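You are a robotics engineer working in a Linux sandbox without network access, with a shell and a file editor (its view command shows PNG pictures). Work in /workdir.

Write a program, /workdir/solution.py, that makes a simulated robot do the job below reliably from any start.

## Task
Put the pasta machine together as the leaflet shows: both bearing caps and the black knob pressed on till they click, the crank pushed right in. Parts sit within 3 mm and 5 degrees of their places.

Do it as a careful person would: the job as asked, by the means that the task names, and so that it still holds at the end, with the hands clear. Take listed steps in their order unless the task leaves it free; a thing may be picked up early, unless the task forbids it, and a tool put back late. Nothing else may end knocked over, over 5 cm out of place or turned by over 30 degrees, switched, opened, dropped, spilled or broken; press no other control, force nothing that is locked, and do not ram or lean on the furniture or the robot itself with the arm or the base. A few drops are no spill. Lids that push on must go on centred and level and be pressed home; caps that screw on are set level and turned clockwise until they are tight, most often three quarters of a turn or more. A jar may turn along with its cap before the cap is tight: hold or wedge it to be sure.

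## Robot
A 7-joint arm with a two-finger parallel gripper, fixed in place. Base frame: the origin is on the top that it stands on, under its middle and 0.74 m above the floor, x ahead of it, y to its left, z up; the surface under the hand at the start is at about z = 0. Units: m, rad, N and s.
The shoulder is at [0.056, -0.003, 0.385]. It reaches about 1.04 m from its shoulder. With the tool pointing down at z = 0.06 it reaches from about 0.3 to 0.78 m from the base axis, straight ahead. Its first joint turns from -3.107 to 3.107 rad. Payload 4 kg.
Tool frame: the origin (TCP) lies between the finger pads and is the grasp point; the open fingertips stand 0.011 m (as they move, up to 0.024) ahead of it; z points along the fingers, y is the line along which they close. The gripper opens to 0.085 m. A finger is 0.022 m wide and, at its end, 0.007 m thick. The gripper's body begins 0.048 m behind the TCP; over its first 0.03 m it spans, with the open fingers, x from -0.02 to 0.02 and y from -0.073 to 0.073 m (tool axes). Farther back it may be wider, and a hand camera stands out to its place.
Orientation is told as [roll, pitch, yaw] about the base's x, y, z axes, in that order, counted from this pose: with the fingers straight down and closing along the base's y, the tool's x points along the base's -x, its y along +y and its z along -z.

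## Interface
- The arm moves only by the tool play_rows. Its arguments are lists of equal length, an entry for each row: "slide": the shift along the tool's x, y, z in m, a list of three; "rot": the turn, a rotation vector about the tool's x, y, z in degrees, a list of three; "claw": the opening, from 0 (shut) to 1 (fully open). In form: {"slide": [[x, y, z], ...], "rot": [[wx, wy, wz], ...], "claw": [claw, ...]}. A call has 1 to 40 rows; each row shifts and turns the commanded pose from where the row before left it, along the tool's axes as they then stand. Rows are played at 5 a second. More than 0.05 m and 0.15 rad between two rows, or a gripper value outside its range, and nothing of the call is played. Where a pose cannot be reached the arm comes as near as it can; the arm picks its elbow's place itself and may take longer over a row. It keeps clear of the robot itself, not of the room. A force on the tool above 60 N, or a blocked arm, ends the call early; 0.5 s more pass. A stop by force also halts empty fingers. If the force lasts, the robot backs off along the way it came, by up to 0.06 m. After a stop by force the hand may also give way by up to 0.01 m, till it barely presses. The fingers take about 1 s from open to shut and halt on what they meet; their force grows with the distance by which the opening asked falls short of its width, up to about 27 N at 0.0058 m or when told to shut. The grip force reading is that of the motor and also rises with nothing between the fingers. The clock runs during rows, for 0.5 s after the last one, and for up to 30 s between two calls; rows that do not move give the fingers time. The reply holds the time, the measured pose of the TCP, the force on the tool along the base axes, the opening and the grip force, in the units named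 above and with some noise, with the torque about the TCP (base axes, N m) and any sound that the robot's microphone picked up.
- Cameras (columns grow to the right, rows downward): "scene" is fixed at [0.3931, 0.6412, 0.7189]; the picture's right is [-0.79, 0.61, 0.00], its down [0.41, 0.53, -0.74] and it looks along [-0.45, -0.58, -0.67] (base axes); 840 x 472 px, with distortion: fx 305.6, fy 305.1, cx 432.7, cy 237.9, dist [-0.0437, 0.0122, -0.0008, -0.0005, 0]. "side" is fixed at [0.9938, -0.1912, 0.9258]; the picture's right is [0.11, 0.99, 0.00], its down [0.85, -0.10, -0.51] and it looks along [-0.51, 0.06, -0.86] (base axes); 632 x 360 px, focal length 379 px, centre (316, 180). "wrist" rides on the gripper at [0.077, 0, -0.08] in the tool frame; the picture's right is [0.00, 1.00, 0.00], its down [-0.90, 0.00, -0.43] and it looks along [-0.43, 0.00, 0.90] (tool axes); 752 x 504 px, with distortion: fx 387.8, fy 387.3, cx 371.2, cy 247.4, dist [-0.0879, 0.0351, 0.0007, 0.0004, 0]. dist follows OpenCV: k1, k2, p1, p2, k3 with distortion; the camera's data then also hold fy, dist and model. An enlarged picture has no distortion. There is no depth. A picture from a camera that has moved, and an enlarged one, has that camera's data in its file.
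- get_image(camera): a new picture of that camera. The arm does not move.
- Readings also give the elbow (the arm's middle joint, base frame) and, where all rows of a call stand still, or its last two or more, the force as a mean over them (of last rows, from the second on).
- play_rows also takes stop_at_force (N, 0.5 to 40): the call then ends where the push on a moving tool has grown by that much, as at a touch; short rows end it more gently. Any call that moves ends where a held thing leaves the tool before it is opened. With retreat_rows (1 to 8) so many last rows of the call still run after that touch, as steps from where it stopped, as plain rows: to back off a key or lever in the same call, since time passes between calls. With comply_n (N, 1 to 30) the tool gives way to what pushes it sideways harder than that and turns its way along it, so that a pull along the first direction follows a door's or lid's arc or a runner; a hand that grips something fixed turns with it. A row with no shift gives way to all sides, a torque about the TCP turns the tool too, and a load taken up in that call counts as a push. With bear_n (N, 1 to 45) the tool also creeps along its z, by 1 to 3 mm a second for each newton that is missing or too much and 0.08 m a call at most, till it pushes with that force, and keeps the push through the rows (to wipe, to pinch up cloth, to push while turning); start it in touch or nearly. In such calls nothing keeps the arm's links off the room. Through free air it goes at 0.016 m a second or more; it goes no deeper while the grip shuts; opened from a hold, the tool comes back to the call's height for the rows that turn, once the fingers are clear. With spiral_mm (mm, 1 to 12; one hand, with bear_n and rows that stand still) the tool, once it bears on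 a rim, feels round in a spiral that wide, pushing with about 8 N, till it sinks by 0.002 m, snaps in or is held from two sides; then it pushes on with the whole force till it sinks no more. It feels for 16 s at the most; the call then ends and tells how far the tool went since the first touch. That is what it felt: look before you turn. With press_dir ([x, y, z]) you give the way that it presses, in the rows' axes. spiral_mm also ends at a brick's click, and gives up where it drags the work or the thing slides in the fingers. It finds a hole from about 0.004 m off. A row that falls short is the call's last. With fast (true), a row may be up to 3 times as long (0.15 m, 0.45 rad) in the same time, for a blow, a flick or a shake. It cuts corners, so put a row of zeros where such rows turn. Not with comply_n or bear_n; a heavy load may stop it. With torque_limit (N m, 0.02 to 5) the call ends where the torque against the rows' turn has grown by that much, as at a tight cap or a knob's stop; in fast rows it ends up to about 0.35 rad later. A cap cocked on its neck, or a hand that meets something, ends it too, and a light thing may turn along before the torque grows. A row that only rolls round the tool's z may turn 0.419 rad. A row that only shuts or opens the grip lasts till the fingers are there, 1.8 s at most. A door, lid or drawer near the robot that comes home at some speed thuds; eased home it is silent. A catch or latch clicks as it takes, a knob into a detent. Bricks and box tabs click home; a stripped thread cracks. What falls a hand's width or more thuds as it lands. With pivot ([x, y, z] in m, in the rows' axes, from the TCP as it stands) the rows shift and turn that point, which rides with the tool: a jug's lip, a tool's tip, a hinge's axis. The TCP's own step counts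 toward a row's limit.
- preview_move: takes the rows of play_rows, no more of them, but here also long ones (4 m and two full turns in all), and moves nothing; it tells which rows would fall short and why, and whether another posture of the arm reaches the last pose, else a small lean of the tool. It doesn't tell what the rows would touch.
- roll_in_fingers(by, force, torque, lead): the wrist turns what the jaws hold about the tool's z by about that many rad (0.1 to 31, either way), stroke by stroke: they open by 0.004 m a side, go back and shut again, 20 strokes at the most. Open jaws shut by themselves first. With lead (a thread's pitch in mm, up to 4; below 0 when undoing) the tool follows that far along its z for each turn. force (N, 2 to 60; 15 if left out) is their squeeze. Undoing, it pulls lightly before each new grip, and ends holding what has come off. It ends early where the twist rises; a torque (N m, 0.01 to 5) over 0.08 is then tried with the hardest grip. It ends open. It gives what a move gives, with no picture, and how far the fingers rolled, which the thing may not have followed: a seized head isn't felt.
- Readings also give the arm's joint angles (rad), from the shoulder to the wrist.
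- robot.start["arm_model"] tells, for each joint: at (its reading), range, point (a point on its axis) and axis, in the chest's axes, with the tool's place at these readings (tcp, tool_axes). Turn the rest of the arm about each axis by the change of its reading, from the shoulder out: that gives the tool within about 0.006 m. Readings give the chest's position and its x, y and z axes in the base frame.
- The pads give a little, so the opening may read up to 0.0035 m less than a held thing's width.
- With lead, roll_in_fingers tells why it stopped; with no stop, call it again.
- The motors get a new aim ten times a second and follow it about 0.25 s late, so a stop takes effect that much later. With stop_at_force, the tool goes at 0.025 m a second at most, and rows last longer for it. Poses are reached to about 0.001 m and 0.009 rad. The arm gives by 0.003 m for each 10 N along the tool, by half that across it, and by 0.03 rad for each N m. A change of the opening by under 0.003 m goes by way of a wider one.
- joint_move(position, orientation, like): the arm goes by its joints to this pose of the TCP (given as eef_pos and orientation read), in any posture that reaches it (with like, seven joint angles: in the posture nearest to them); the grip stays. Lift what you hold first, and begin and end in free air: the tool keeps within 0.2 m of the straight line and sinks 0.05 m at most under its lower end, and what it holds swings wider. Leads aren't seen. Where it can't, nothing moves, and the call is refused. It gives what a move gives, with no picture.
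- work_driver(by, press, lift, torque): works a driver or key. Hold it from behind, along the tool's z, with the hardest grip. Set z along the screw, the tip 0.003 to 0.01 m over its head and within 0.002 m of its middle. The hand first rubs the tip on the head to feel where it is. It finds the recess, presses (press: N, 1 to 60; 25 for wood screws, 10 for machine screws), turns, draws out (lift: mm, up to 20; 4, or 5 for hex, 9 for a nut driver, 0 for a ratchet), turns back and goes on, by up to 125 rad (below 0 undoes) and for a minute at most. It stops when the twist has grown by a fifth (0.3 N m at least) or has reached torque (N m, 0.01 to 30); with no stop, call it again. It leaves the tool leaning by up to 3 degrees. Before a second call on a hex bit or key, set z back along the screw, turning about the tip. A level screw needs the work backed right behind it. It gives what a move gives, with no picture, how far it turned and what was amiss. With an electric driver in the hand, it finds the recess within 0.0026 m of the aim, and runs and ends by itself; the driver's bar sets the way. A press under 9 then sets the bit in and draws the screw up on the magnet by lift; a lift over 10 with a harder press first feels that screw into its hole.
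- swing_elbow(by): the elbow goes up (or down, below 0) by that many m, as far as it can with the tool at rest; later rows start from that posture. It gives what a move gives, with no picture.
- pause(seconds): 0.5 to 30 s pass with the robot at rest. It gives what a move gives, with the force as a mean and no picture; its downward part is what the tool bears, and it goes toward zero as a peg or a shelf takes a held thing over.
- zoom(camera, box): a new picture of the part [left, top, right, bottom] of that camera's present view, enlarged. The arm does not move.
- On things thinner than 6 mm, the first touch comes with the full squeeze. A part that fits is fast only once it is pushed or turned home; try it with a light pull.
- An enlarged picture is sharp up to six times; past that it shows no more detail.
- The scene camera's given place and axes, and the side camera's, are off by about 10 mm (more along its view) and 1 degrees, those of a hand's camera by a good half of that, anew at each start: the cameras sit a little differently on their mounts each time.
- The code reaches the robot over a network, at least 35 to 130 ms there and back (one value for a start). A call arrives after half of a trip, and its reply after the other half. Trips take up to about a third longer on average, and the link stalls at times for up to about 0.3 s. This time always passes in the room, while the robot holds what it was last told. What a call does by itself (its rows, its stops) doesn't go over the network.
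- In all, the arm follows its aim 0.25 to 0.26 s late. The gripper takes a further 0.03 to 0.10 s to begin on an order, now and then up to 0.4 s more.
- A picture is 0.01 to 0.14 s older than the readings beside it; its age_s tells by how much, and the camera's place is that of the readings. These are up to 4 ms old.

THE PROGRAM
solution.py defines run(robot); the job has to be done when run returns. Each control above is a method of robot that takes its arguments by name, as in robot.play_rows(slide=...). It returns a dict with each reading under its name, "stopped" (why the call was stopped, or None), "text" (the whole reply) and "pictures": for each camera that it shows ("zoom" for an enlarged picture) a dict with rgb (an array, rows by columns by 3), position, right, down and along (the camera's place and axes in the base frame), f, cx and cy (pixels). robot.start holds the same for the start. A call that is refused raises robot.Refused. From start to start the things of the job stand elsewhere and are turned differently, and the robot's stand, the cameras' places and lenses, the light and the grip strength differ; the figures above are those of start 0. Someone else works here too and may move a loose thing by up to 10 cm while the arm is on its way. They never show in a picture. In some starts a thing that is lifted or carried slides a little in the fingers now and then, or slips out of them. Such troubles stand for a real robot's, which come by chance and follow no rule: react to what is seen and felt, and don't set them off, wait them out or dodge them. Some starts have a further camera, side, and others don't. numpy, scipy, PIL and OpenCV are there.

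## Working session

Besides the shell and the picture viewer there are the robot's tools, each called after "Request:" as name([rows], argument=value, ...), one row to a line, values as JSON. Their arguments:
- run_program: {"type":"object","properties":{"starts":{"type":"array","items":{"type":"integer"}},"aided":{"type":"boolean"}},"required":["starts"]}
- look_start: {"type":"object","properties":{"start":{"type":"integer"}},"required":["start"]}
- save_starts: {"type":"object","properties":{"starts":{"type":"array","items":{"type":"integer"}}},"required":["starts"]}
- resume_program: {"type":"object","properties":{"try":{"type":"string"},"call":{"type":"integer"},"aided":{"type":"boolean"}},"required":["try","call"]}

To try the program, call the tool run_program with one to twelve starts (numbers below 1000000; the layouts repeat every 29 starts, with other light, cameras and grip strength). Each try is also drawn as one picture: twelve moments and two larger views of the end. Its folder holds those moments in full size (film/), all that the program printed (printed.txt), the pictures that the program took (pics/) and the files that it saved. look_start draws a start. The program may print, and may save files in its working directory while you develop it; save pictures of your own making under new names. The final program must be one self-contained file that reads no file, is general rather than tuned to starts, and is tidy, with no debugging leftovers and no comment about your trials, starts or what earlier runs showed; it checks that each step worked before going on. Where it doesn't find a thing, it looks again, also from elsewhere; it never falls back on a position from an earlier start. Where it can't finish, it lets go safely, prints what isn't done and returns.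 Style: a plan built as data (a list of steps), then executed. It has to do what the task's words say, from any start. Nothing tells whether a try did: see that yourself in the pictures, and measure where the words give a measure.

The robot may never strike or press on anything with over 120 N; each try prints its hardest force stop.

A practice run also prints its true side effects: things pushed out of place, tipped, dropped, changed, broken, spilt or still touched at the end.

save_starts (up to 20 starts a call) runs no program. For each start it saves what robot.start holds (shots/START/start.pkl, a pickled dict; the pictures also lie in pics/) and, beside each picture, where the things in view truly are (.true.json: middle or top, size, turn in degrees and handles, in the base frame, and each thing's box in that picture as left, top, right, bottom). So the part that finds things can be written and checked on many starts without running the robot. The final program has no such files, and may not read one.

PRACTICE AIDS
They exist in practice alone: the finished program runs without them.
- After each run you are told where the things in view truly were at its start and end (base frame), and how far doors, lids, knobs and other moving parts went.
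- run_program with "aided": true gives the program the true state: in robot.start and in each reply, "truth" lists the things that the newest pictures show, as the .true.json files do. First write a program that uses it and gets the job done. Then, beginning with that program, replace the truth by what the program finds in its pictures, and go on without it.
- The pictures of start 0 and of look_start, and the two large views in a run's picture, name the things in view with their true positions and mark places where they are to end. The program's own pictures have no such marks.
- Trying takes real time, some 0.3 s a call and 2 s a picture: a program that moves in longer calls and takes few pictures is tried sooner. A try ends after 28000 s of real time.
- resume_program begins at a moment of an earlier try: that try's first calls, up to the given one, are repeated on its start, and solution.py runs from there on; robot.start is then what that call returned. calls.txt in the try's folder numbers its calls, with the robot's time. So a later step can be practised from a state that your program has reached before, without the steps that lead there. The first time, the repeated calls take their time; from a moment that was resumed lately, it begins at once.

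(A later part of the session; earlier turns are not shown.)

```bash
cd /workdir && cat src/55_hunt.py src/60_plan.py src/65_hand.py
```

```text
# ---------------------------------------------------------------- finding a part that lies anyhow

VIEWPOINTS = directions(200)
FACES_DOWN = Rotation.from_euler('xy', [(0, 0), (0, 0), (90, 0), (-90, 0), (180, 0), (0, 90), (0, -90)], degrees=True)
TURNS_OVER = Rotation.concatenate([Rotation.create_group('O'), Rotation.from_rotvec(np.outer([1, 3, 5, 7], [np.pi / 4, 0, 0]))])
ANYHOW = spread(2.5, 2.5, 2.5, 5, 2.5, 2.5)
SLANTS = 8


@functools.cache
def sketches(shape, count=48):
    """For each viewpoint, points on the edges that show from there, and the edges' directions."""
    table = []
    for direction in VIEWPOINTS:
        points, along, contour = shape.visible_edges(shape.middle + 0.3 * direction, MM)
        worth = np.cumsum(np.where(contour, 1, 0.4) * norm(np.cross(along, direction), axis=1))
        picked = np.searchsorted(worth, (np.arange(count) + 0.5) / count * worth[-1])
        table.append([points[picked] - shape.middle, along[picked]])
    return np.float32(table)


class Clues:
    """What one picture shows of a colour, and of edges, that the known things do not account for."""

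    def __init__(self, picture, mask, known):
        self.picture, self.matrix = picture, np.float32(picture.matrix)
        depth, on_thing = picture.depth(known)
        self.depth = np.where(picture.free > 0, depth + 6 * MM, 0)
        widespread = cv2.blur(np.maximum(mask, 0), (141, 141))
        self.colour = cv2.GaussianBlur(np.minimum(mask, np.where(on_thing, 0, 1 - 1.2 * widespread)), (0, 0), 2)

        edges = cv2.Canny(np.uint8(picture.tones), 16, 36, L2gradient=True) * picture.free
        for shape, T in known:
            with contextlib.suppress(Trouble):
                others = [other for other in known if other[1] is not T]
                for pixel in picture.project(outline_in(picture, shape, T, others, 1.5 * MM)[0]):
                    cv2.circle(edges, np.rint(pixel).astype(int), 2, 0, -1)
        rise = cv2.Sobel(picture.tones, -1, 1, 0) + 1j * cv2.Sobel(picture.tones, -1, 0, 1)
        slant = np.angle(-gaussian_filter((rise ** 2).sum(2), 1.5))
        self.edges = np.zeros((SLANTS, *edges.shape), np.float16)
        for k in range(SLANTS):
            alike = (edges > 0) & (np.abs(wrap(slant - 2 * np.pi * k / SLANTS)) < 0.6)
            nearness = 1 / (1 + (cv2.distanceTransform(np.uint8(~alike), cv2.DIST_L2, 3) / 3.5) ** 2)
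            self.edges[k] = nearness - 0.7 * cv2.blur(nearness, (61, 61))

    def locate(self, points):
        """The pixels of projected points, and which of the points are in plain view."""
        pixels = points[..., :2] / np.maximum(points[..., 2:], MM)
        u, v = np.moveaxis(np.clip(pixels + 0.5, 0, np.float32(self.picture.size - 1)).astype(np.int32), -1, 0)
        return u, v, points[..., 2] < self.depth[v, u]

    def colour_at(self, points):
        u, v, seen = self.locate(carry(self.matrix, points))
        return self.colour[v, u] * seen

    def outline(self, shape, turns, middles):
        """How well the edges match the shape at each of these poses."""
        towards = np.einsum('ni,nij->nj', np.float32(self.picture.eye) - middles, turns)
        sketch = sketches(shape)[(towards @ np.float32(VIEWPOINTS).T).argmax(1)]
        points, along = np.moveaxis(sketch @ np.swapaxes(self.matrix[:, :3] @ turns, 1, 2)[:, None], 1, 0)
        u, v, seen = self.locate(points + carry(self.matrix, middles)[:, None])
        slant = np.arctan2(along[..., 1] - np.float32(v) * along[..., 2], along[..., 0] - np.float32(u) * along[..., 2])
        return np.mean(self.edges[np.rint(slant * (SLANTS / np.pi)).astype(int) % SLANTS, v, u] * seen, 1, np.float32)


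class Swarm:
    """Many trial poses of a shape, as turns and places of its middle, which move to where the clues are."""

    def __init__(self, shape, clues):
        self.shape, self.clues, self.random = shape, clues, np.random.default_rng()
        self.paint = np.float32(self.random.permutation(shape.paint)[:16] - shape.middle)
        self.hull = np.float32(shape.hull - shape.middle)
        self.turns = self.middles = self.merits = None

    def lowest(self, turns):
        return (turns[:, Z] @ self.hull.T).min(1)

    def colour(self, turns, middles):
        points = self.paint @ np.swapaxes(turns, 1, 2) + middles[:, None]
        return np.mean([clue.colour_at(points).mean(1) for clue in self.clues], 0)

    def merit(self, turns, middles):
        sunk = np.maximum(0, -middles[:, Z] - self.lowest(turns)) / (20 * MM)
        outline = np.mean([clue.outline(self.shape, turns, middles) for clue in self.clues], 0)
        return outline + 0.4 * self.colour(turns, middles) - sunk

    def jolts(self, count, size):
        return np.float32(Rotation.from_rotvec(self.random.normal(size=(count, 3)) * size).as_matrix())

    def scatter(self, centre, batches=15, count=20_000):
        """Starts from the best of many poses round the centre, most of them about level and where the colour shows."""
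        random, kept = self.random, []
        places = np.float32(centre * [1, 1, 0] + random.uniform([-0.25, -0.25, 0], [0.25, 0.25, 0.2], (batches * count, 3)))
        chance = np.exp(5 * np.mean([clue.colour_at(places) for clue in self.clues], 0) - places[:, Z] / 0.1)
        for _ in range(batches):
            turns = (self.jolts(count, random.exponential(0.25, (count, 1))) @ self.jolts(count, 9 * UP)
                     @ random.choice(np.float32(FACES_DOWN.as_matrix()), count))
            middles = random.choice(places, count, p=chance / chance.sum())
            middles -= np.einsum('nij,nj->ni', turns, random.choice(self.paint, count))
            middles[:, Z] = np.maximum(middles[:, Z], -self.lowest(turns))
            likely = np.argsort(-self.colour(turns, middles))[:count // 2]
            likely = likely[np.argsort(-self.merit(turns[likely], middles[likely]))[:300]]
            kept.append((turns[likely], middles[likely]))
        self.turns, self.middles = map(np.concatenate, zip(*kept))

    def turn_over(self, poses, copies=6):
        """Starts from these poses, each turned over in all ways."""
        self.turns = np.float32([T[:3, :3] @ R for T in poses for R in TURNS_OVER.as_matrix()] * copies)
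        self.middles = np.float32([carry(T, self.shape.middle) for T in poses for _ in TURNS_OVER.as_matrix()] * copies)

    def climb(self, survivors, rounds=90):
        """Jolts each pose again and again and keeps what fits better, while the worst poses drop out."""
        slender = np.float32(np.minimum(0.03 / norm(np.ptp(self.hull, axis=0) * (1 - np.eye(3)), axis=1), 1))
        merits, turns, middles = self.merit(self.turns, self.middles), self.turns, self.middles
        for count, size in zip(np.geomspace(len(merits), survivors, rounds).astype(int), np.geomspace(8 * MM, MM, rounds)):
            order = np.argsort(-merits)[:count]
            merits, turns, middles = merits[order], turns[order], middles[order]
            sizes = np.float32(self.random.exponential(size, (count, 1)))
            new_turns = turns @ self.jolts(count, slender * sizes / 0.025)
            strides = np.float32(self.random.normal(size=(count, 3)) * slender / slender.min()) ** 1
            new_middles = middles + sizes * np.einsum('nij,nj->ni', turns, strides * np.float32(slender.min() / slender) ** 0.5)
            new_merits = self.merit(new_turns, new_middles)
            better = new_merits > merits
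            merits[better], turns[better], middles[better] = new_merits[better], new_turns[better], new_middles[better]
        self.merits, self.turns, self.middles = merits, turns, middles

    def leaders(self, count, distance):
        """The best poses, no two of which put the shape within this distance of the same place."""
        found, outlines = [], []
        for i in np.argsort(-self.merits):
            T = pose(self.middles[i], Rotation.from_matrix(self.turns[i]).as_matrix()) @ pose(-self.shape.middle)
            points = carry(T, self.shape.hull)
            if all(other.query(points)[0].max() > distance for other in outlines):
                found.append(T)
                outlines.append(cKDTree(carry(T, np.vstack([self.shape.hull, self.shape.skin]))))
                if len(found) == count or self.merits[i] < 0.6 * self.merits.max():
                    break
        return found


# ---------------------------------------------------------------- the plan

EITHER_END = turn(Z, 0), turn(Z, 180)


@dataclass(frozen=True, eq=False)
class Kind:
    """A sort of part: how it looks, how it may lie, and how the fingers hold it."""
    name: str
    shape: Shape
    width: float                   # between the pads, mm
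    hold: tuple                    # middle of the patch that the pads press on, mm
    depth: float                   # how far below that the fingertips may go, mm
    tilt: float = 15               # the tilt of the hand that shows the held part best, degrees
    sides: tuple = EITHER_END      # the sides from which the hand may take it
    offsets: tuple = (0,)          # other holds along the part, mm
    lift: float = 10               # how far it is lifted straight off the table, mm
    rests: tuple = (np.eye(4),)    # how it lies ready on the table, then how else it may lie there
    twins: tuple = (0, 180)        # turns about its z that leave it looking the same, degrees
    spin: int = None               # the axis about which its turn does not matter


@dataclass(frozen=True, eq=False)
class Step:
    title: str
    kind: Kind
    seat: np.ndarray               # the part's place in the frame's axes
    gates: tuple                   # how far from there it enters narrow places, mm
    slack: float = 8               # how far the fingers open there, mm
    leans: tuple = (np.eye(4),)    # how it may be held against that place when the fingers let go
    way: tuple = (0, 0, 1)         # the side that it comes from
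    press: tuple = None            # finger gap and height for pressing on it, mm
    clicks: bool = False


ALL_ROUND = tuple(range(0, 360, 30))
CRANK_LYING = shift(z=5.1) @ turn(Y, -4.8) @ turn(X, -2.4)
CRANK_OVERTURNED = shift(z=5.1) @ turn(Y, -4.8) @ turn(X, 182.4)
TRAY = Kind('crumb tray', tray_shape(), 56, (0, 0, 15), 7, offsets=(0, 6, 12))
SCRAPER = Kind('scraper', scraper_shape(), 16, (0, 0, 6), 4.5, tilt=5, offsets=(5,))
ROLLER = Kind('steel roller', roller_shape(), 25, (0, 0, 0), 7, tilt=10, lift=20,
              rests=(shift(z=20.2), shift(z=12.5)), spin=X)
CAP = Kind('bearing cap', cap_shape(), 54, (0, 0, 23), 6.5, tilt=0)
HOPPER = Kind('hopper', hopper_shape(), 54, (0, 0, 45), 18)
LID = Kind('hopper lid', lid_shape(), 21.8, (0, 0, 25), 12, tilt=10)
NOODLE = Kind('noodle attachment', noodle_shape(), 48, (0, 0, 37), 8)
CRANK = Kind('crank', crank_shape(), 10, (35, 0, 0), 6, tilt=0, sides=(*EITHER_END, turn(X, 180), turn(Y, 180)),
             rests=(CRANK_LYING, CRANK_OVERTURNED), twins=(0,))
KNOB = Kind('gap knob', knob_shape(), 32, (0, 0, 12), 7, tilt=0, sides=tuple(turn(Z, yaw) for yaw in ALL_ROUND),
            twins=ALL_ROUND, spin=Z)
PLAINEST_FIRST = TRAY, LID, NOODLE, HOPPER, ROLLER, SCRAPER, KNOB, CAP, CRANK

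ON_PIN_TIPS = shift(z=27 + 12) @ turn(X, 19) @ shift(z=-27)
ARM_RAISED = tuple(shift(x=6) @ turn(X, side * angle) for angle in (90, 75, 60, 45) for side in (1, -1))
PLAN = [
    Step('crumb tray between the rails', TRAY, shift(0, 0, 10.1), (105, 3)),
    Step('rear scraper into its slots', SCRAPER, shift(0, 13.5, 65.9), (49,), slack=6, press=(0, 16.4)),
    Step('front scraper into its slots', SCRAPER, shift(0, -13.5, 65.9), (49,), slack=4, press=(0, 16.4)),
    Step('rear roller into its slots', ROLLER, shift(0, 13.5, 95), (32,), slack=6, press=(0, 12.5)),
    Step('front roller into its slots', ROLLER, shift(0, -13.5, 95), (32,), slack=5, press=(0, 12.5),
         leans=(turn(X, 48), turn(X, 55))),
    Step('left bearing cap on till it clicks', CAP, shift(-84.1, 0, 100.9), (13.5,), press=(30, 30), clicks=True),
    Step('right bearing cap on till it clicks', CAP, shift(84.1, 0, 100.9), (13.5,), press=(30, 30), clicks=True),
    Step('hopper onto the pins of the caps', HOPPER, shift(0, 0, 113), (12,)),
    Step('lid onto the hopper', LID, shift(0, 0, 152.2), (7,), press=(0, 32)),
    Step('noodle attachment onto the front pins', NOODLE, shift(0, -72, 40), (6,), slack=6, press=(0, 37),
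         leans=(ON_PIN_TIPS,)),
    Step('crank right into its socket', CRANK, shift(101, -13.5, 95) @ turn(X, -90), (18,), way=(1, 0, 0),
         leans=ARM_RAISED),
    Step('knob on till it clicks', KNOB, shift(-125, 0, 94.6), (12,), press=(0, 19.6), clicks=True),
]


# ---------------------------------------------------------------- moving among the things

FRAME, LEAFLET, ROLLER_REST, STAND = frame_shape(), leaflet_shape(), roller_rest_shape(), stand_shape()
ROOM_BEHIND = 0.27
HEIGHTS = np.array([0.07, 0.09, 0.12, 0.15, 0.18, 0.21, 0.24, 0.28, 0.33, 0.40])
SIDESTEPS = [np.eye(4)] + [turn(Z, way) @ shift(x=far) @ turn(Z, -way)
                           for far in (10, 20, 35, 50, 70) for way in range(0, 360, 45)]


@dataclass(eq=False)
class Part:
    kind: Kind
    pose: np.ndarray


class Bench:
    """What is known to be where: the frame, the leaflet, the loose parts, and the steps whose parts are fitted."""

    def __init__(self):
        self.frame = self.leaflet = self.roller_rest = None
        self.loose, self.fitted = [], []

    def things(self, *without):
        placed = [(shape, shape, T) for shape, T in ((FRAME, self.frame), (LEAFLET, self.leaflet),
                                                     (ROLLER_REST, self.roller_rest), (STAND, np.eye(4)))]
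        placed += [(part, part.kind.shape, part.pose) for part in self.loose]
        placed += [(step, step.kind.shape, self.frame @ step.seat) for step in self.fitted]
        return [(shape, T) for thing, shape, T in placed if T is not None and thing not in without]

    def clearance(self, points, *without):
        """How far the points stay from the table, the wall behind it and the things on it, in mm up to 30."""
        lowest = points[:, Z].min()
        least = min(lowest + 5 * MM * (lowest > 0), 30 * MM)
        if self.frame is not None:
            least = min(least, ROOM_BEHIND - ((points - SHOULDER) @ self.frame[:3, Y]).max())
        for shape, T in self.things(*without):
            margin = 8 * MM if shape is LEAFLET else 0
            least = shape.distance(carry(inv(T), points), least + margin) - margin
        return least / MM

    def hand_room(self, tool, gap, *without):
        return self.clearance(carry(tool, hand_skin(round(gap))), *without)


@functools.cache
def hand_skin(gap):
    return skin(hand_solids(gap))


def view_of(target, heading, tilt, distance):
    """The tool pose whose camera looks at the target, standing on its `heading` side."""
    return (pose(target) @ turn(Z, heading) @ TOOL_DOWN @ turn(Y, tilt - CAMERA_TILT) @ shift(z=-distance)
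            @ turn(Y, CAMERA_TILT) @ pose(-CAMERA_AT))


class Hand(Arm):
    """The arm with its camera and the part that it holds, keeping clear of what is on the bench."""

    def __init__(self, robot, bench):
        super().__init__(robot)
        self.bench, self.mount = bench, np.eye(4)
        self.held = self.in_hand = None

    def photo(self):
        reply = self.robot.get_image(camera='wrist')
        self.listen(reply)
        return Picture(reply['pictures']['wrist'], self.tool, self.gap, self.mount)

    def room(self, tool):
        room = self.bench.hand_room(tool, self.gap)
        if self.held:
            room = min(room, self.bench.clearance(carry(tool @ self.in_hand, self.held.kind.shape.skin)))
        return room

    def keeps(self, room, path):
        return all(self.room(T) >= room for T in path)

    def way_out(self, start):
        """The nearest pose beside this one from which the hand can rise, and the room that it has on the way."""
        here = self.room(start)
        for room in (8, min(here, 8) - 2, min(here, 8) - 4):
            for aside in SIDESTEPS:
                beside = aside @ start
                if (self.keeps(room, straight(beside, raised(beside, 0.28), 10))
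                        and self.keeps(min(room, here - 1), straight(start, beside, 5))
                        and reachable(beside) >= reachable(start)):
                    return beside, room
        return start, -np.inf

    def travel(self, goal):
        """Goes up, across and down to the goal, by the shortest such way that is clear of everything."""
        if self.room(goal) < -3:
            raise Trouble('there is no room for the hand')
        (leave, leaving), (arrive, arriving) = self.way_out(self.aim), self.way_out(goal)
        ups, downs = self.ways_up(self.aim, leave, leaving), self.ways_up(goal, arrive, arriving)
        downs = [down for down in downs if reachable(*down[::-1], leeway=0.08)]
        for up, down in sorted(itertools.product(ups, downs), key=lambda way: way[0][-1][Z, 3] + way[1][-1][Z, 3]):
            if up[-1][Z, 3] > self.aim[Z, 3] - MM and self.can_swing(postures(up, self.joints)[-1], down[-1], 15):
                note('travel', up[-1][Z,3], down[-1][Z,3], (leave - self.aim)[:3, 3] / MM, leaving, (arrive - goal)[:3, 3] / MM, arriving, self.joints, joints_for(down[-1]))
                self.go([T for T in up[1:] if T[Z, 3] > self.aim[Z, 3] - MM])
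                if self.can_swing(self.joints, down[-1], 5):
                    self.swing(joints_for(down[-1]))
                    self.go(down[-2::-1])
                    return
        raise Trouble('there is no clear way')

    def ways_up(self, start, beside, room):
        """The clear paths from a pose, by way of one beside it, up to each of the heights."""
        paths = [[start] + straight(start, beside, 8) * (not np.allclose(start, beside))]
        for height in HEIGHTS[HEIGHTS > start[Z, 3] + 0.01]:
            rise = straight(paths[-1][-1], raised(beside, height))
            if not self.keeps(room, rise):
                break
            paths.append(paths[-1] + rise)
        return paths

    def can_swing(self, joints, goal, room):
        across = swung(joints, joints_for(goal))
        low = min(T[Z, 3] for T in across) < 0.06 and apart(across[0], goal)[0] > 30
        return not low and self.keeps(room, across)

    def shift_by(self, offset, pace=8):
        self.go(straight(self.aim, pose(offset * MM) @ self.aim, pace))

    def look_from(self, views):
        """A picture from the first of these tool poses that the open hand can take."""
        for T in views:
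            if reachable(T) and self.bench.hand_room(T, 85) > 16:
                self.travel(T)
                self.fingers(85)
                return self.photo()
        raise Trouble('there is no place to look from')

    def look_at_held(self):
        """Takes a picture and brings the pose of the part in the fingers up to date, if enough of it shows."""
        picture, kind, before = self.photo(), self.held.kind, self.tool @ self.in_hand
        axes = pose(carry(before, np.array(kind.hold) * MM), self.tool[:3, :3])
        with contextlib.suppress(Trouble):
            found, support = confirm([picture], kind.shape, before, self.bench.things(), axes, HELD_STILL, IN_HAND)
            note('held', Part(kind, found), picture, support, to_vector(inv(axes) @ found @ inv(before) @ axes), self.gap, self.reply['contact_force'])
            if support > 0.35:
                self.in_hand = inv(self.tool) @ found
        return picture

    def let_go(self, slack):
        """Opens the fingers a little and draws them off."""
        self.fingers(self.held.kind.width + slack)
        note('open', self.gap, self.reply['contact_force'], self.reply['text'])
        self.held = None
        self.shift_by(-20 * self.aim[:3, Z], 7)
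```

```bash
cd /workdir && cat src/70_job.py
```

```text
# ---------------------------------------------------------------- taking stock

# Each view is a target in the frame's axes, a heading away from the robot, a tilt and a distance.
OVERVIEWS = [((-200, 0, 0), 0, 25, 560), ((180, 0, 0), 0, 10, 560)]
FAR_VIEWS = [((0, -15, 60), 35, 15, 420), ((0, -15, 60), -20, 0, 290), ((0, -15, 60), -75, 10, 330)]
NEAR_VIEWS = [((0, -40, 50), -70, -20, 170), ((-90, 0, 100), -120, 0, 150), ((90, -10, 100), -120, 0, 150),
              ((90, -10, 100), 70, 10, 140), ((-90, 0, 100), 70, 10, 140), ((0, -40, 50), 120, -20, 180)]
SEARCH_VIEWS = [((x, y, 0), 0, 20, 380) for x, y in ((250, 90), (220, -130), (0, -140), (-250, -120), (-250, 90), (0, 120))]


class Stocktaker:
    """Looks over the table and tells the bench what is where."""

    def __init__(self, hand):
        self.hand, self.bench = hand, hand.bench
        self.tint, self.measured = None, False

    def views(self, views):
        """Pictures from these views, or from poses like them; views that cannot be had are left out."""
        pictures = []
        for target, heading, tilt, distance in views:
            target = carry(self.bench.frame, np.array(target) * MM)
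            poses = [view_of(target, bearing(target - SHOULDER) + heading, tilt + lean, distance + more)
                     for lean in (0, -15, 15, -25) for more in (0, 25, 50, 100, -50)]
            if any(reachable(T) and self.bench.hand_room(T, 85) > 16 for T in poses):
                pictures.append(self.hand.look_from(poses))
        return pictures

    def find_frame(self):
        """Makes sure from high above that the frame is where it was, or else finds it."""
        bench, pictures = self.bench, []
        for heading in (0, -25, 25):
            target = carry(pose(SHOULDER * [1, 1, 0]) @ turn(Z, heading), np.array([0.38, 0, 0]))
            pictures.append(self.hand.look_from([view_of(target, heading, 25, 680)]))
            if self.tint is None:
                self.tint = table_tint(pictures[0])
            if bench.frame is not None:
                found, support = refine(pictures, FRAME, bench.frame, bench.things(FRAME), bench.frame, ON_TABLE)
                note('frame check', support, apart(found, bench.frame))
                if support > 0.6:
                    if apart(found, bench.frame)[0] > 2.5 or apart(found, bench.frame)[1] > 1:
                        bench.frame, self.measured = found, False
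                    return pictures
            found = Survey(pictures, self.tint, [(STAND, np.eye(4))]).find(FRAME)
            if found is not None:
                bench.frame, self.measured = found, False
                return pictures
        raise Trouble('the frame was not found')

    def measure_frame(self, pictures, earlier=()):
        """Sets the frame's pose and the camera's mount from these pictures, and corrects earlier ones by it."""
        bench, hand = self.bench, self.hand
        frame, mount, support = calibrate(pictures, FRAME, bench.frame, bench.things(FRAME), hand.mount)
        note('frame', len(pictures), frame, to_vector(mount), support)
        if support < 0.45:
            raise Trouble('the views of the frame do not agree')
        bench.frame, hand.mount = frame, mount
        for picture in earlier:
            picture.pose = picture.stated @ mount

    def find_parts(self, pictures):
        """Tells whether all parts that are not fitted were found."""
        bench = self.bench
        survey = Survey(pictures, self.tint, bench.things(LEAFLET, *bench.loose))
        leaflet = survey.find(LEAFLET)
        bench.leaflet = bench.leaflet if leaflet is None else leaflet
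        wanted = [kind for kind in PLAINEST_FIRST for step in PLAN if step.kind is kind and step not in bench.fitted]
        found = [(kind, survey.find(kind.shape, kind.rests, 180 if 180 in kind.twins else 360)) for kind in wanted]
        bench.loose = [Part(kind, T) for kind, T in found if T is not None]
        rollers = [part.pose for part in bench.loose if part.kind is ROLLER]
        if len(rollers) == 2 and abs(apart(*rollers)[0] - 60) < 5:
            bench.roller_rest = flat(pose(np.mean(rollers, 0)[:3, 3], rollers[0][:3, :3]))
        note('stock', *bench.loose)
        return bench.leaflet is not None and len(bench.loose) == len(wanted)

    def take_stock(self):
        pictures, far = [*self.find_frame(), *self.views(OVERVIEWS)], []
        if not self.measured:
            far = self.views(FAR_VIEWS)
            self.measure_frame(far, pictures)
        if not self.find_parts(pictures + far):
            self.find_parts(pictures + far + self.views(SEARCH_VIEWS))
        if not self.measured:
            self.measure_frame(far + self.views(NEAR_VIEWS))
            self.measured = True


# ---------------------------------------------------------------- carrying out the plan

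ATTEMPTS = 6
NUDGES = [(0, 0, 0), (0, 0, 0), (0, 0.8, 0), (0, -0.8, 0), (0.8, 0, 0.8), (-0.8, 0, -0.8)]


def grips_on(part):
    """All the ways to hold a part as it lies: how poor each is, and the tool's pose in the part's axes."""
    kind = part.kind
    for side, tilt, offset in itertools.product(kind.sides, range(-60, 65, 5), kind.offsets):
        grip = shift(*kind.hold) @ side @ shift(x=offset) @ TOOL_DOWN @ turn(Y, tilt)
        slants = np.array([np.radians(tilt), np.arccos(np.clip(-(part.pose @ grip)[Z, Z], -1, 1))])
        if np.abs(slants).max() < 1.1:
            past = np.min((kind.depth - 11 * np.abs(np.sin(slants))) / np.cos(slants))
            grip = grip @ shift(z=past - finger_reach(kind.width))
            if within_reach(part.pose @ grip):
                yield abs(tilt - kind.tilt) / 10 + abs(offset) / 10 + strain(part.pose @ grip), grip


class Job:
    def __init__(self, robot):
        self.bench = Bench()
        self.hand = Hand(robot, self.bench)
        self.stocktaker = Stocktaker(self.hand)

    # -------- picking up and setting down

    def seats(self, step):
        """The poses in which the step's part may be let go, in the frame's axes, each with its rank."""
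        return [(rank, step.seat @ lean @ turn(Z, twin)) for rank, lean in enumerate(step.leans) for twin in step.kind.twins]

    def choose_grip(self, part, goals, way, slack):
        """The grip that suits both taking the part and putting it at one of the goals; and that goal, or None."""
        bench, width = self.bench, part.kind.width
        back = pose(bench.frame[:3, :3] @ way * 30 * MM)
        options = [(cost + rank + strain(bench.frame @ goal @ grip), grip, goal)
                   for cost, grip in grips_on(part) for rank, goal in goals
                   if within_reach(bench.frame @ goal @ grip) and reachable(back @ bench.frame @ goal @ grip)]
        least, best = np.inf, None
        for cost, grip, goal in sorted(options, key=lambda option: option[0]):
            if cost < least:
                here = bench.hand_room(part.pose @ grip, width + 12, part)
                there = bench.hand_room(bench.frame @ goal @ grip, width + slack, part)
                cost += max(0, 6 - here) + max(0, 7 - there) / 2
                if here > 0 and there > -3 and cost < least:
                    least, best = cost, (grip, goal)
        note('grip', least, best and bench.hand_room(part.pose @ best[0], width + 12, part), best and bench.hand_room(bench.frame @ best[1] @ best[0], width + slack, part), best and best[0], best and joints_for(part.pose @ best[0]), best and joints_for(bench.frame @ best[1] @ best[0]))
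        return best

    def look_at(self, part, picture):
        """Brings the pose of a loose part up to date."""
        shape, others = part.kind.shape, self.bench.things(part)
        middle = pose(carry(part.pose, shape.middle))
        found = refine([picture], shape, part.pose, others, middle, ON_TABLE)[0]
        backing = Match(picture, shape, found, others, 4).backing(found)
        note('look', Part(part.kind, found), picture, backing, to_vector(inv(middle) @ found @ inv(part.pose) @ middle))
        if backing < 0.42 or norm(carry(found, shape.middle) - middle[:3, 3]) > 8 * MM:
            raise Trouble('it is not where it was')
        part.pose = found

    def pick(self, part, grip, lift):
        hand, kind = self.hand, part.kind
        over = pose(UP * (kind.depth + 20) * MM)
        self.look_at(part, hand.look_from(aside @ raised(pose(UP * 0.10) @ part.pose @ grip, 0) for aside in SIDESTEPS))
        hand.fingers(min(85, kind.width + 14))
        hand.travel(over @ part.pose @ grip)
        hand.settle(over @ part.pose @ grip, 1.0)
        self.look_at(part, hand.photo())
        if not hand.feel(part.pose @ grip, 4, 6):
            hand.settle(part.pose @ grip, 0.8, 2)
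        elif apart(hand.tool, part.pose @ grip)[0] > 2.5:
            raise Trouble('the fingers met something on the way down')
        hand.fingers(0)
        note('closed', hand.gap, hand.reply['grasp_force'], hand.reply['contact_force'], to_vector(inv(part.pose @ grip) @ hand.tool))
        if abs(hand.gap - kind.width + 1.5) > 4:
            hand.fingers(min(85, kind.width + 14))
            raise Trouble('the fingers did not close on it')
        self.bench.loose.remove(part)
        hand.held, hand.in_hand = part, inv(hand.tool) @ part.pose
        hand.shift_by(UP * lift, 6)
        hand.look_at_held()

    def set_down(self, place):
        hand, part = self.hand, self.hand.held
        hand.travel(pose(UP * 18 * MM) @ place @ inv(hand.in_hand))
        hand.look_at_held()
        hand.settle(pose(UP * 10 * MM) @ place @ inv(hand.in_hand), 1.0)
        hand.feel(pose(UP * -3 * MM) @ place @ inv(hand.in_hand), 1.5, 5)
        part.pose = place
        self.bench.loose.append(part)
        hand.let_go(12)

    def move_aside(self, step, part):
        """Stands a part that cannot be fitted from where it lies in a free place from which it can."""
        bench, kind = self.bench, part.kind
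        spots = [shift(x, y) @ turn(Z, yaw) @ kind.rests[0]
                 for x in range(-240, 250, 80) for y in range(-160, 170, 80) for yaw in range(0, 360, 45)]
        for spot in sorted(spots, key=lambda T: norm((bench.frame @ T - part.pose)[:3, 3])):
            points = carry(bench.frame @ spot, kind.shape.skin)
            if carry(spot, kind.shape.skin)[:, Y].min() > -0.2 and bench.clearance(points + UP * 0.02, part) > 20:
                choice = self.choose_grip(part, [(0, spot)], UP, 12)
                if choice and self.choose_grip(Part(kind, bench.frame @ spot), self.seats(step), step.way, step.slack):
                    self.pick(part, choice[0], 18)
                    return self.set_down(bench.frame @ spot)
        raise Trouble('there is no way to hold it')

    # -------- putting in

    def follow_frame(self, pictures, others):
        """Checks that the frame is still there, and follows it if it has been shifted a little."""
        bench = self.bench
        found, support = confirm(pictures, FRAME, bench.frame, others, bench.frame, STANDING_STILL, ON_TABLE)
        note('local', to_vector(inv(bench.frame) @ found), support)
        distance, angle = apart(found, bench.frame)
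        if support < 0.5:
            self.stocktaker.measured = False
            raise Trouble('the frame is not where it was')
        if distance > 1 or angle > 0.5:
            bench.frame = found

    def put_in(self, step, seat):
        """Brings the held part through the step's gates to its seat, by sight and by touch."""
        hand, bench = self.hand, self.bench

        def tool_for(distance, nudge=(0, 0, 0)):
            return bench.frame @ shift(*(np.multiply(step.way, distance) + nudge)) @ seat @ inv(hand.in_hand)

        def distance():
            return (inv(bench.frame) @ hand.tool @ hand.in_hand - seat)[:3, 3] @ step.way / MM

        def enters(gate, nudge):
            hand.feel(tool_for(gate + 4), 4, 7)
            hand.look_at_held()
            hand.settle(tool_for(gate + 2, nudge))
            before = hand.in_hand
            hand.feel(tool_for(gate - 4, nudge), 1.2, 7)
            hand.look_at_held()
            note('entered', gate, to_vector(inv(bench.frame @ seat) @ hand.tool @ hand.in_hand), hand.reply['text'])
            return apart(before, hand.in_hand)[1] < 1.5 and distance() < max(gate - 2.5, 2.5)

        def sinks():
            if distance() > 5:
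                hand.feel(tool_for(3), 4, 7)
            for pace, force in ((1, 7), (0.6, 4), (0.6, 8)):
                hand.feel(tool_for(-2.5), pace, force)
                hand.look_at_held()
                note('down', to_vector(inv(bench.frame @ seat) @ hand.tool @ hand.in_hand), hand.reply['text'])
                if distance() < 2.8 or hand.clicked:
                    return True
            return distance() < 5

        hand.travel(tool_for(step.gates[0] + 14))
        picture = hand.look_at_held()
        self.follow_frame([picture], [*bench.things(FRAME), (step.kind.shape, hand.tool @ hand.in_hand)])
        try:
            if not all(any(enters(gate, nudge) for nudge in NUDGES) for gate in step.gates) or not sinks():
                raise Trouble('it does not go in')
        except Trouble:
            hand.play(straight(hand.aim, tool_for(step.gates[0] + 14), 4))
            raise
        bench.fitted.append(step)
        hand.let_go(step.slack)

    def fit(self, step, part):
        choice = self.choose_grip(part, self.seats(step), step.way, step.slack)
        if not choice:
            self.move_aside(step, part)
            choice = self.choose_grip(part, self.seats(step), step.way, step.slack)
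        grip, seat = choice
        on_table = carry(part.pose, part.kind.shape.skin)[:, Z].min() < 9 * MM
        self.pick(part, grip, step.kind.lift if on_table else step.gates[0] + 14)
        self.hand.clicked = False
        self.put_in(step, seat)

    # -------- pushing home and checking

    def press(self, step, force):
        """Presses on the middle of a fitted part with the fingertips."""
        hand, seat, (gap, height) = self.hand, self.bench.frame @ step.seat, step.press
        poses = [(abs(tilt) / 5, seat @ shift(z=height) @ side @ TOOL_DOWN @ turn(Y, tilt) @ shift(z=-finger_reach(gap)))
                 for side in step.kind.sides for tilt in range(-20, 25, 5)]
        poses = [(cost + strain(T) + apart(T, hand.aim)[1] / 60, T) for cost, T in poses
                 if within_reach(T) and self.bench.hand_room(T, gap, step) > 1]
        if not poses:
            raise Trouble('there is no room to press on it')
        top = min(poses, key=lambda option: option[0])[1]
        over = pose(UP * 12 * MM) @ top
        if apart(hand.aim, over)[0] > 25 or apart(hand.aim, over)[1] > 12:
            hand.travel(pose(UP * 25 * MM) @ top)
        hand.fingers(gap)
        hand.settle(over, 1, 1)
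        hand.feel(pose(UP * -0.6 * force * MM) @ top, 1, force)
        note('press', to_vector(inv(top) @ hand.tool), hand.reply['contact_force'], hand.reply['text'])
        hand.go(straight(hand.aim, over, 8))

    def push_crank_in(self, step):
        """Takes the hanging crank at its bend, which sets its arm upright, lifts it level and pushes it right in."""
        hand, bench = self.hand, self.bench
        part = self.inspect(step)
        seat = bench.frame @ step.seat
        hanging = part.pose @ turn(X, -np.degrees(to_vector(inv(seat) @ part.pose)[3]))
        grips = [shift(52, 18, 0) @ turn(X, -90) @ turn(Z, heading) @ turn(Y, tilt) @ shift(z=-finger_reach(10))
                 for heading in (0, 180) for tilt in (0, -10, 10, -20, 20)]
        grips = [T for T in grips if within_reach(hanging @ T) and bench.hand_room(seat @ T, 40, step) > 3]
        if not grips:
            raise Trouble('there is no room to push it')
        grip = min(grips, key=lambda T: strain(hanging @ T))
        hand.travel(pose(UP * 0.05) @ hanging @ grip)
        hand.fingers(40)
        hand.feel(hanging @ grip, 4, 6)
        hand.settle(hanging @ grip)
        hand.fingers(0)
        note('regrip', hand.gap, hand.reply['contact_force'], inv(bench.frame) @ hanging)
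        if abs(hand.gap - CRANK.width) < 4:
            level = seat @ inv(hanging) @ hand.tool
            hand.settle(pose(seat[:3, X] * (inv(seat) @ hanging)[X, 3]) @ level, 0.5, 2)
            hand.feel(pose(seat[:3, X] * -6 * MM) @ level, 0.7, 8)
            note('pushed', to_vector(inv(seat) @ hand.tool @ inv(level) @ seat), hand.reply['contact_force'], hand.reply['text'])
        hand.fingers(18)
        hand.shift_by(-20 * hand.aim[:3, Z], 7)

    def inspect(self, step):
        """The part at the step's place, as seen from above and from the front."""
        hand, bench, shape = self.hand, self.bench, step.kind.shape
        middle = carry(bench.frame @ step.seat, shape.middle)
        pictures = []
        for headings, tilts in (((0, 180), (10, 0, 20)), ((-90, -65, -115), (-20, -10))):
            views = [(rank / 4, view_of(middle, bearing(bench.frame[:3, X]) + heading, tilt, distance))
                     for rank, (distance, tilt) in enumerate(itertools.product((180, 220, 260), tilts)) for heading in headings]
            views.sort(key=lambda view: view[0] + np.abs(joints_for(view[1]) - hand.joints).max() / 4)
            pictures.append(hand.look_from(T for _, T in views))
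        self.follow_frame(pictures, bench.things(FRAME))
        seat = bench.frame @ step.seat
        found, support = confirm(pictures, shape, seat, bench.things(step), seat, SITTING, ASKEW)
        note('seated', Part(step.kind, found), *pictures, support, to_vector(inv(seat) @ found))
        if support < 0.55:
            if step in bench.fitted and not hand.clicked:
                bench.fitted.remove(step)
            raise Trouble('it is not to be seen at its place')
        return Part(step.kind, found)

    def sits(self, step):
        offset = to_vector(inv(self.inspect(step).pose) @ self.bench.frame @ step.seat)
        if step.kind.spin is not None:
            offset[3 + step.kind.spin] = 0
        return norm(offset[:3]) < 2.5 * MM and np.degrees(norm(offset[3:])) < 4.2

    def drive_home(self, step):
        if step.kind is CRANK:
            self.push_crank_in(step)
        for _ in range(2):
            if step.clicks and not self.hand.clicked:
                self.press(step, 40)
        if step.clicks and not self.hand.clicked:
            raise Trouble('no click was heard')
        if self.sits(step):
            return
        if step.press:
            self.press(step, 8)
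            if self.sits(step):
                return
        if step.kind is not CRANK and not self.hand.clicked:
            self.bench.fitted.remove(step)
        raise Trouble('it does not sit in its place')

    # -------- the steps

    def free_hand(self):
        """Puts back whatever the hand holds and rises clear of the table."""
        hand = self.hand
        if hand.held:
            self.set_down(hand.held.pose)
        beside = hand.way_out(hand.aim)[0]
        hand.play(straight(hand.aim, beside, 8) + straight(beside, raised(beside, 0.3)))
        hand.aim = hand.tool

    def do(self, step):
        bench = self.bench
        if step not in bench.fitted:
            parts = [part for part in bench.loose if part.kind is step.kind]
            if len(parts) < sum(other.kind is step.kind and other not in bench.fitted for other in PLAN):
                with contextlib.suppress(Trouble):
                    parts = [self.inspect(step)]
                    bench.loose += parts
            if not parts:
                raise Trouble('it was not found')
            self.fit(step, min(parts, key=lambda part: norm(part.pose[:3, 3])))
        self.drive_home(step)

    def carry_out(self, step):
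        """Tries the step, taking stock anew after any trouble. Gives the trouble that remained, if any."""
        trouble = None
        for _ in range(ATTEMPTS):
            try:
                if trouble or not self.stocktaker.measured:
                    self.free_hand()
                    self.stocktaker.take_stock()
                self.do(step)
                return None
            except Trouble as error:
                note('TROUBLE', str(error), self.hand.reply['text'])
                trouble = error
                if isinstance(error, Slip):
                    self.hand.held = None
        return trouble


def run(robot):
    job = Job(robot)
    for index, step in enumerate(PLAN):
        note('STEP', step.title)
        trouble = job.carry_out(step)
        if trouble:
            print(f'Not done: {step.title} ({trouble}).')
            for later in PLAN[index + 1:]:
                print(f'Not done: {later.title}.')
            break
    else:
        print('The pasta machine is put together.')
    with contextlib.suppress(Trouble):
        job.free_hand()
```

```bash
cd /workdir && cat dev/dbg.py dev/data.py && cat tmp/ht.py tmp/dd.py tmp/off.py tmp/ed.py tmp/sh.py && ls tmp && ls runs | tail -30 && df -h /workdir | tail -1
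```

```text
import pickle, os, time, traceback
np.set_printoptions(precision=2, suppress=True, linewidth=200)
LOG=open('log.txt','w'); COUNT=[0]; JOB=[None]; CALLS=[0]
def fmt(w):
    if isinstance(w,np.ndarray) and w.shape==(4,4): return '<%s %s>'%(w[:3,3]*1e3,Rotation.from_matrix(w[:3,:3]).as_euler('xyz',degrees=True))
    if isinstance(w,np.ndarray) and w.shape==(6,) and np.abs(w[:3]).max()<0.2: return '[%s %s]'%(w[:3]*1e3,np.degrees(w[3:]))
    if isinstance(w,(float,np.floating)): return '%.2f'%w
    if isinstance(w,tuple): return '('+' '.join(fmt(x) for x in w)+')'
    if isinstance(w,Part): return w.kind.name+fmt(w.pose)
    if isinstance(w,str) and 'eef_pos' in w: return ' | '.join(l for l in w.split('\n') if l.split(':')[0] not in ('time_s','eef_pos','orientation','contact_force','torque','finger_gap','grasp_force','joint angles','elbow','chest position','chest axes','mean force') and not l.startswith('joints allow')).replace('the force on the tool changed by as much as was asked; the commanded pose now lies on the row\'s line, as far along as the tool got','TOUCH')[:400]
    return str(w)
def note(*words):
    job=JOB[0]; out=[]
    if words[0]=='STEP': checkpoint(job,[s.title for s in PLAN].index(words[1]))
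    if words[0]=='TROUBLE': print('%d TROUBLE'%CALLS[0],STEPNAME[0],'-',words[1]); checkpoint(job,'c%d'%CALLS[0])
    if words[0]=='STEP': STEPNAME[0]=words[1][:14]
    for w in words:
        if isinstance(w,Picture):
            im=(255*(w.rgb[:,:,::-1]/255.)**0.7).astype(np.uint8).copy()
            im[w.free==0]//=2
            for p in words:
                if isinstance(p,Part):
                    with contextlib.suppress(Trouble):
                        pts,_,_=outline_in(w,p.kind.shape,p.pose,[(s,T) for s,T in job.bench.things() if s is not p.kind.shape],0.002)
                        for q in w.project(pts): cv2.circle(im,tuple((q*16).astype(int)),11,(0,255,0),-1,cv2.LINE_AA,4)
            COUNT[0]+=1; cv2.putText(im,'%d %s'%(COUNT[0],words[0]),(5,20),0,0.6,(0,255,255),2)
            cv2.imwrite('o%03d.jpg'%COUNT[0],im,[cv2.IMWRITE_JPEG_QUALITY,88]); out.append('#%d'%COUNT[0])
        else: out.append(fmt(w))
    if words[0] in ('closed','down'): out.append(str(np.array(job.hand.reply['joint angles'])))
    print('%4d %.0fs'%(CALLS[0],job.hand.reply['time_s'] if job else 0),*out,file=LOG,flush=True)
STEPNAME=['']
class Spy:
    def __init__(s,robot): s.robot=robot; s.start=robot.start; s.Refused=robot.Refused; s.pics=[]
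    def __getattr__(s,name):
        f=getattr(s.robot,name)
        def g(**k):
            r=f(**k); CALLS[0]+=1
            if r.get('stopped') and 'as was asked' not in r['stopped']: note('STOPPED',r['text'],np.array(r['eef_pos']),np.array(r['joint angles']))
            elif 'heard' in r['text']: note('HEARD',[l for l in r['text'].split('\n') if 'heard' in l])
            if name=='get_image' and JOB[0]:
                h=JOB[0].hand; d=dict(r['pictures'][k['camera']]); d['rgb']=cv2.imencode('.jpg',d['rgb'],[cv2.IMWRITE_JPEG_QUALITY,95])[1]
                s.pics.append(dict(call=CALLS[0],data=d,tool=h.tool,gap=h.gap,truth=r.get('truth'),mount=h.mount,state=state(JOB[0])))
            return r
        return g
KINDS={k.name:k for k in PLAINEST_FIRST}
def from_truth(t):
    c=np.array(t['centre']); yaw=t['yaw']; base=pose([c[0],c[1],0])
    if t['name']=='pasta machine frame': return base@turn(Z,yaw)@shift(8.8,20)
    if t['name']=='leaflet': return base@turn(Z,yaw)@shift(0,-96.5)
    if t['name']=='crank': return base@turn(Z,yaw)@shift(-62.8,-36.4)@CRANK.rests[0]
    if t['name']=='steel roller': return base@turn(Z,yaw+90)@ROLLER.rests[0]
    return base@turn(Z,yaw)
def state(job):
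    b,h,s=job.bench,job.hand,job.stocktaker
    return dict(mount=h.mount,frame=b.frame,leaflet=b.leaflet,rest=b.roller_rest,loose=[(p.kind.name,p.pose) for p in b.loose],fitted=[PLAN.index(x) for x in b.fitted],aim=h.aim,claw=h.claw,held=h.held and (h.held.kind.name,h.held.pose),in_hand=h.in_hand,tint=s.tint,measured=s.measured,clicked=h.clicked)
def restore(job,d):
    b,h,s=job.bench,job.hand,job.stocktaker
    h.mount,b.frame,b.leaflet=d['mount'],d['frame'],d['leaflet']; b.loose=[Part(KINDS[n],T) for n,T in d['loose']]; b.fitted=[PLAN[i] for i in d['fitted']]
    b.roller_rest=d.get('rest')
    h.aim,h.claw,h.in_hand,h.clicked=d['aim'],d['claw'],d['in_hand'],d['clicked']; h.held=d['held'] and Part(KINDS[d['held'][0]],d['held'][1]); s.tint,s.measured=d['tint'],d['measured']
def checkpoint(job,tag):
    pickle.dump(state(job),open('state_%s.pkl'%tag,'wb'))
_init=Job.__init__
def _job_init(job,robot): _init(job,robot); JOB[0]=job
Job.__init__=_job_init
_run=run
def run(robot):
    spy=Spy(robot)
    try: _run(spy)
    except Exception: traceback.print_exc(); print(traceback.format_exc()[-600:],file=LOG,flush=True)
    finally: pickle.dump(spy.pics,open('pics.pkl','wb'))

def _run(robot):
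    job=Job(robot); hand=job.hand; bench=job.bench
    print(os.getcwd())
    m=__import__('re').search(r'start(\d+)',os.getcwd())
    seed=int(m.group(1)) if m else int(abs(robot.start['eef_pos'][0])*1e4)
    rnd=np.random.default_rng(seed); k=[0,2,4,6,7,9][seed%6]; print('k',k)
    for step in PLAN[:k]:
        note('STEP',step.title)
        if job.carry_out(step): break
    if not job.stocktaker.measured: job.stocktaker.take_stock()
    k=len(bench.fitted); DATA=[]
    for step in PLAN[k:k+3]:
        try:
            part=min([p for p in bench.loose if p.kind is step.kind],key=lambda p: norm(p.pose[:3,3]))
            grip,seat=job.choose_grip(part,job.seats(step),step.way,step.slack)
            job.pick(part,grip,step.kind.lift)
            goal=bench.frame@shift(*(np.multiply(step.way,step.gates[0]+14)))@seat@inv(hand.in_hand)
            swing=hand.swing
            def partly(posture):
                qs=np.linspace(hand.joints,posture,30)
                near=[q for q in qs if np.all(np.abs(carry(inv(bench.frame),(tool_at(q)@hand.in_hand)[:3,3])[:2]-[-.015,-.02])<[.17,.12])]
                swing(near[rnd.integers(len(near))] if near else posture)
                hand.fingers(85); raise Slip('dropped')
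            hand.swing=partly
            try: hand.travel(goal)
            finally: hand.swing=swing
        except Slip:
            at=hand.tool@hand.in_hand; hand.held=None
            job.free_hand()
            target=carry(inv(bench.frame),carry(at,part.kind.shape.corners.mean(0)))/MM; target[2]=30
            n=len(robot.pics)
            job.stocktaker.views([(target,h,t,300) for h,t in ((-135,30),(-45,30),(0,0),(45,30),(135,30))])
            DATA.append(dict(kind=part.kind.name,at=at,pics=robot.pics[n:],state=state(job)))
            pickle.dump(DATA,open('data.pkl','wb'))
        except Exception as e: print('skip',step.title,e); job.free_hand()
    robot.pics.clear()
from dd import *
import time
def setup(e):
    job=offline(e['state'])
    if job.bench.roller_rest is None:
        for p in e['pics']:
            for t in p['truth']:
                if t['name']=='roller rest': job.bench.roller_rest=pose([*t['centre'][:2],0])@turn(Z,t['yaw'])
    return job
if __name__=='__main__':
  ims=[]; prev=[]; last=None
  for e in drops('024'):
    if len(sys.argv)>1 and e['tag'][4] not in sys.argv[1]: continue
    if e['tag'][:5]!=last: prev=[]; last=e['tag'][:5]
    job=setup(e); pics=[pic(p) for p in e['pics']]; kind=KINDS[e['kind']]; shape=kind.shape; job.bench.loose+=prev
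    t=time.time(); h=Survey(pics,job.stocktaker.tint,job.bench.things())
    sw=Swarm(shape,[Clues(p,h.masks[p][shape.colour],h.known) for p in pics]); sw.scatter(e['at'][:3,3]); sw.climb(300)
    L=sw.leaders(4,0.02); sw.turn_over(L); sw.climb(len(sw.turns)//3); L=sw.leaders(8,0.005); t1=time.time()
    ts=truth_of(e); out=[]
    def err(T): return min(norm(carry(T,kind.shape.middle)-t['centre'])/MM for t in ts)
    for T in L:
        with contextlib.suppress(Trouble):
            m0=sw.merit(np.float32(T[None,:3,:3]),np.float32(carry(T,shape.middle)[None]))[0]
            ps=[]
            for p in pics:
                with contextlib.suppress(Trouble):
                    if len(outline_in(p,shape,T,h.known,4*MM)[0])>20: ps.append(p)
            if not ps: continue
            ax=T@pose(shape.middle)
            T,s=refine(ps,shape,T,h.known,ax,ANYHOW,wide=False); T,s=refine(ps,shape,T,h.known,T@pose(shape.middle),ANYHOW,wide=False)
            m1=sw.merit(np.float32(T[None,:3,:3]),np.float32(carry(T,shape.middle)[None]))[0]
            out.append((s+m1/2,s,m0,m1,len(ps),job.bench.clearance(carry(T,shape.skin)),T))
    out.sort(key=lambda o:-o[0])
    print(e['tag'],e['kind'],'%.0f+%.0fs'%(t1-t,time.time()-t1),[t['tilt'] for t in ts],' | '.join('s%.2f m%.2f>%.2f n%d c%.0f e%.0f t%.0f'%(*o[1:6],err(o[-1]),np.degrees(np.arccos(o[-1][2,2]))) for o in out[:3]),flush=True)
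    if out: 
        ims.append(draw(pics[1],[(kind.shape,out[0][-1])],text=e['tag']))
        if err(out[0][-1])<30: prev.append(Part(kind,out[0][-1]))
  sheet(ims,cols=4,size=(495,340))
from off import *
def drops(run): 
    out=[]
    for d in sorted(glob.glob('/workdir/runs/%s_start*/data.pkl'%run)):
        for i,e in enumerate(pickle.load(open(d,'rb'))): e['tag']='%s.%d'%(d.split('/')[-2].replace('_start','_'),i); out.append(e)
    return out
def truth_of(e):
    name=e['kind']; c=e['at'][:3,3]; cand={}
    for p in e['pics']:
        for t in p['truth'] or []:
            if t['name']==name: cand[tuple(np.round(t['centre'],2))]=t
    known=[carry(T,KINDS[n].shape.corners.mean(0)) for n,T in e['state']['loose'] if n==name]+[carry(e['state']['frame']@PLAN[i].seat,PLAN[i].kind.shape.corners.mean(0)) for i in e['state']['fitted'] if PLAN[i].kind.name==name]
    return [t for t in cand.values() if all(norm(k-t['centre'])>0.008 for k in known)]
if __name__=='__main__':
    ims=[]
    for e in drops(sys.argv[1]):
        ts=truth_of(e); F=inv(e['state']['frame'])
        print(e['tag'],e['kind'],len(e['pics']),'at',carry(F,e['at'][:3,3])*1e3,[(carry(F,np.array(t['centre']))*1e3,t['yaw'],t['tilt']) for t in ts])
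        ims.append(draw(pic(e['pics'][1]),[],text=e['tag']+' '+e['kind']))
    sheet(ims,cols=4,size=(495,340))
import sys,glob,pickle,os; sys.path.insert(0,'/workdir'); sys.path.insert(0,'/workdir/tmp'); os.chdir('/workdir/tmp')
exec(compile(''.join(open(f).read() for f in sorted(glob.glob('/workdir/src/[1-7]*.py')))+open('/workdir/dev/dbg.py').read(),'/workdir/solution.py','exec'))
def folder(run): return '/workdir/runs/%s_start%s'%(run.split('_')[0],run.split('_')[1].replace('start',''))
def load(run):
    d=folder(run); return pickle.load(open(d+'/pics.pkl','rb'))
def pic(e,mount=None):
    d=dict(e['data']); d['rgb']=cv2.imdecode(d['rgb'],1)
    return Picture(d,e['tool'],e['gap'],e['mount'] if mount is None else mount)
def draw(p,things,others=(),text=''):
    im=(255*(p.rgb[:,:,::-1]/255.)**0.7).astype(np.uint8).copy()
    for shape,T in things:
        with contextlib.suppress(Trouble):
            pts,_,_=outline_in(p,shape,T,others,0.002)
            for q in p.project(pts): cv2.circle(im,tuple((q*16).astype(int)),11,(0,255,0),-1,cv2.LINE_AA,4)
    cv2.putText(im,text,(5,20),0,0.6,(0,255,255),2); return im
def sheet(ims,name='a',cols=2,size=(752,504)):
    ims=[cv2.resize(i,size,interpolation=cv2.INTER_AREA) for i in ims]
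    while len(ims)%cols: ims.append(ims[0]*0)
    cv2.imwrite('/workdir/tmp/%s.png'%name,np.vstack([np.hstack(ims[i:i+cols]) for i in range(0,len(ims),cols)]))
class Fake: pass
def offline(st):
    r=Fake(); r.start=pickle.load(open('/workdir/shots/0/start.pkl','rb')); job=Job(r); restore(job,st); return job
import ast,os
os.chdir('/workdir')
def put(path,name,new,cls=None):
    s=open(path).read(); body=ast.parse(s).body
    if cls: body=[n for n in body if getattr(n,'name','')==cls][0].body
    fn=[n for n in body if getattr(n,'name','')==name][0]
    L=s.split('\n'); L[fn.lineno-1-len(getattr(fn,'decorator_list',[])):fn.end_lineno]=new.strip('\n').split('\n') if new else []
    open(path,'w').write('\n'.join(L))
def sub(path,a,b,count=1):
    s=open(path).read(); assert a in s,a; open(path,'w').write(s.replace(a,b) if count==0 else s.replace(a,b,count))
S,V,A,F,P,J=['src/%s.py'%n for n in ('20_shapes','30_vision','40_arm','50_find','60_plan','70_job')]
import sys,glob,cv2,numpy as np
d='/workdir/runs/%s_start%s'%(sys.argv[1].split('_')[0],sys.argv[1].split('_')[1].replace('start',''))
ims=[cv2.imread('%s/o%03d.jpg'%(d,int(a))) for a in sys.argv[2:]]
ims=[cv2.resize(i,(752,504)) for i in ims]
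while len(ims)%2: ims.append(ims[0]*0)
cv2.imwrite('/workdir/tmp/a.png',np.vstack([np.hstack(ims[i:i+2]) for i in range(0,len(ims),2)]))
a.png
b.png
b1.py
b2.py
ba.py
c.png
c1.py
c2.py
c3.py
c4.py
cal012.pkl
cap_shape.png
crank_shape.png
d1.py
d1.txt
d2.py
d2.txt
d3.py
dd.py
dry.py
dry0.txt
dry1.txt
dry10.txt
dry11.txt
dry12.txt
dry13.txt
dry14.txt
dry15.txt
dry16.txt
dry17.txt
dry18.txt
dry19.txt
dry2.txt
dry20.txt
dry21.txt
dry22.txt
dry23.txt
dry24.txt
dry25.txt
dry26.txt
dry27.txt
dry28.txt
dry3.txt
dry4.txt
dry5.txt
dry6.txt
dry7.txt
dry8.txt
dry9.txt
e.py
ed.py
err.py
f1.py
fitparts.py
fitparts2.py
frame_fit.pkl
frame_fit2.pkl
g1.py
g2.py
g3.py
h0.txt
h1.txt
hand.py
he0.pkl
hopper_shape.png
ht.py
knob_shape.png
l1.txt
l2.txt
lay.py
leaf.png
leaf.py
lid_shape.png
log.txt
m0.png
m15.png
mem.py
mont.py
noodle_shape.png
o_cap.png
o_crank.png
o_hopper.png
o_knob.png
o_lid.png
o_noodle.png
o_roller.png
o_scraper.png
o_tray.png
off.py
old_job.py
p0.png
p1.png
p1.py
p2.png
p2.py
p3.py
parts_fit.pkl
parts_fit2.pkl
rest.py
roller_shape.png
scraper_shape.png
sh.py
sheet.py
sift.pkl
t.py
tray_shape.png
tri.py
truth.py
v1.py
019_start0
019_start2
019_start28
019_start3
019_start4
019_start5
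019_start6
019_start7
020_start4
021_start31
021_start32
021_start33
021_start34
021_start35
021_start57
022_start58
022_start59
022_start60
022_start61
022_start62
022_start63
022_start66
022_start67
023_start0
024_start0
024_start1
024_start2
024_start3
024_start4
024_start5
/dev/vda        252G  4.1G   78G   6% /
```

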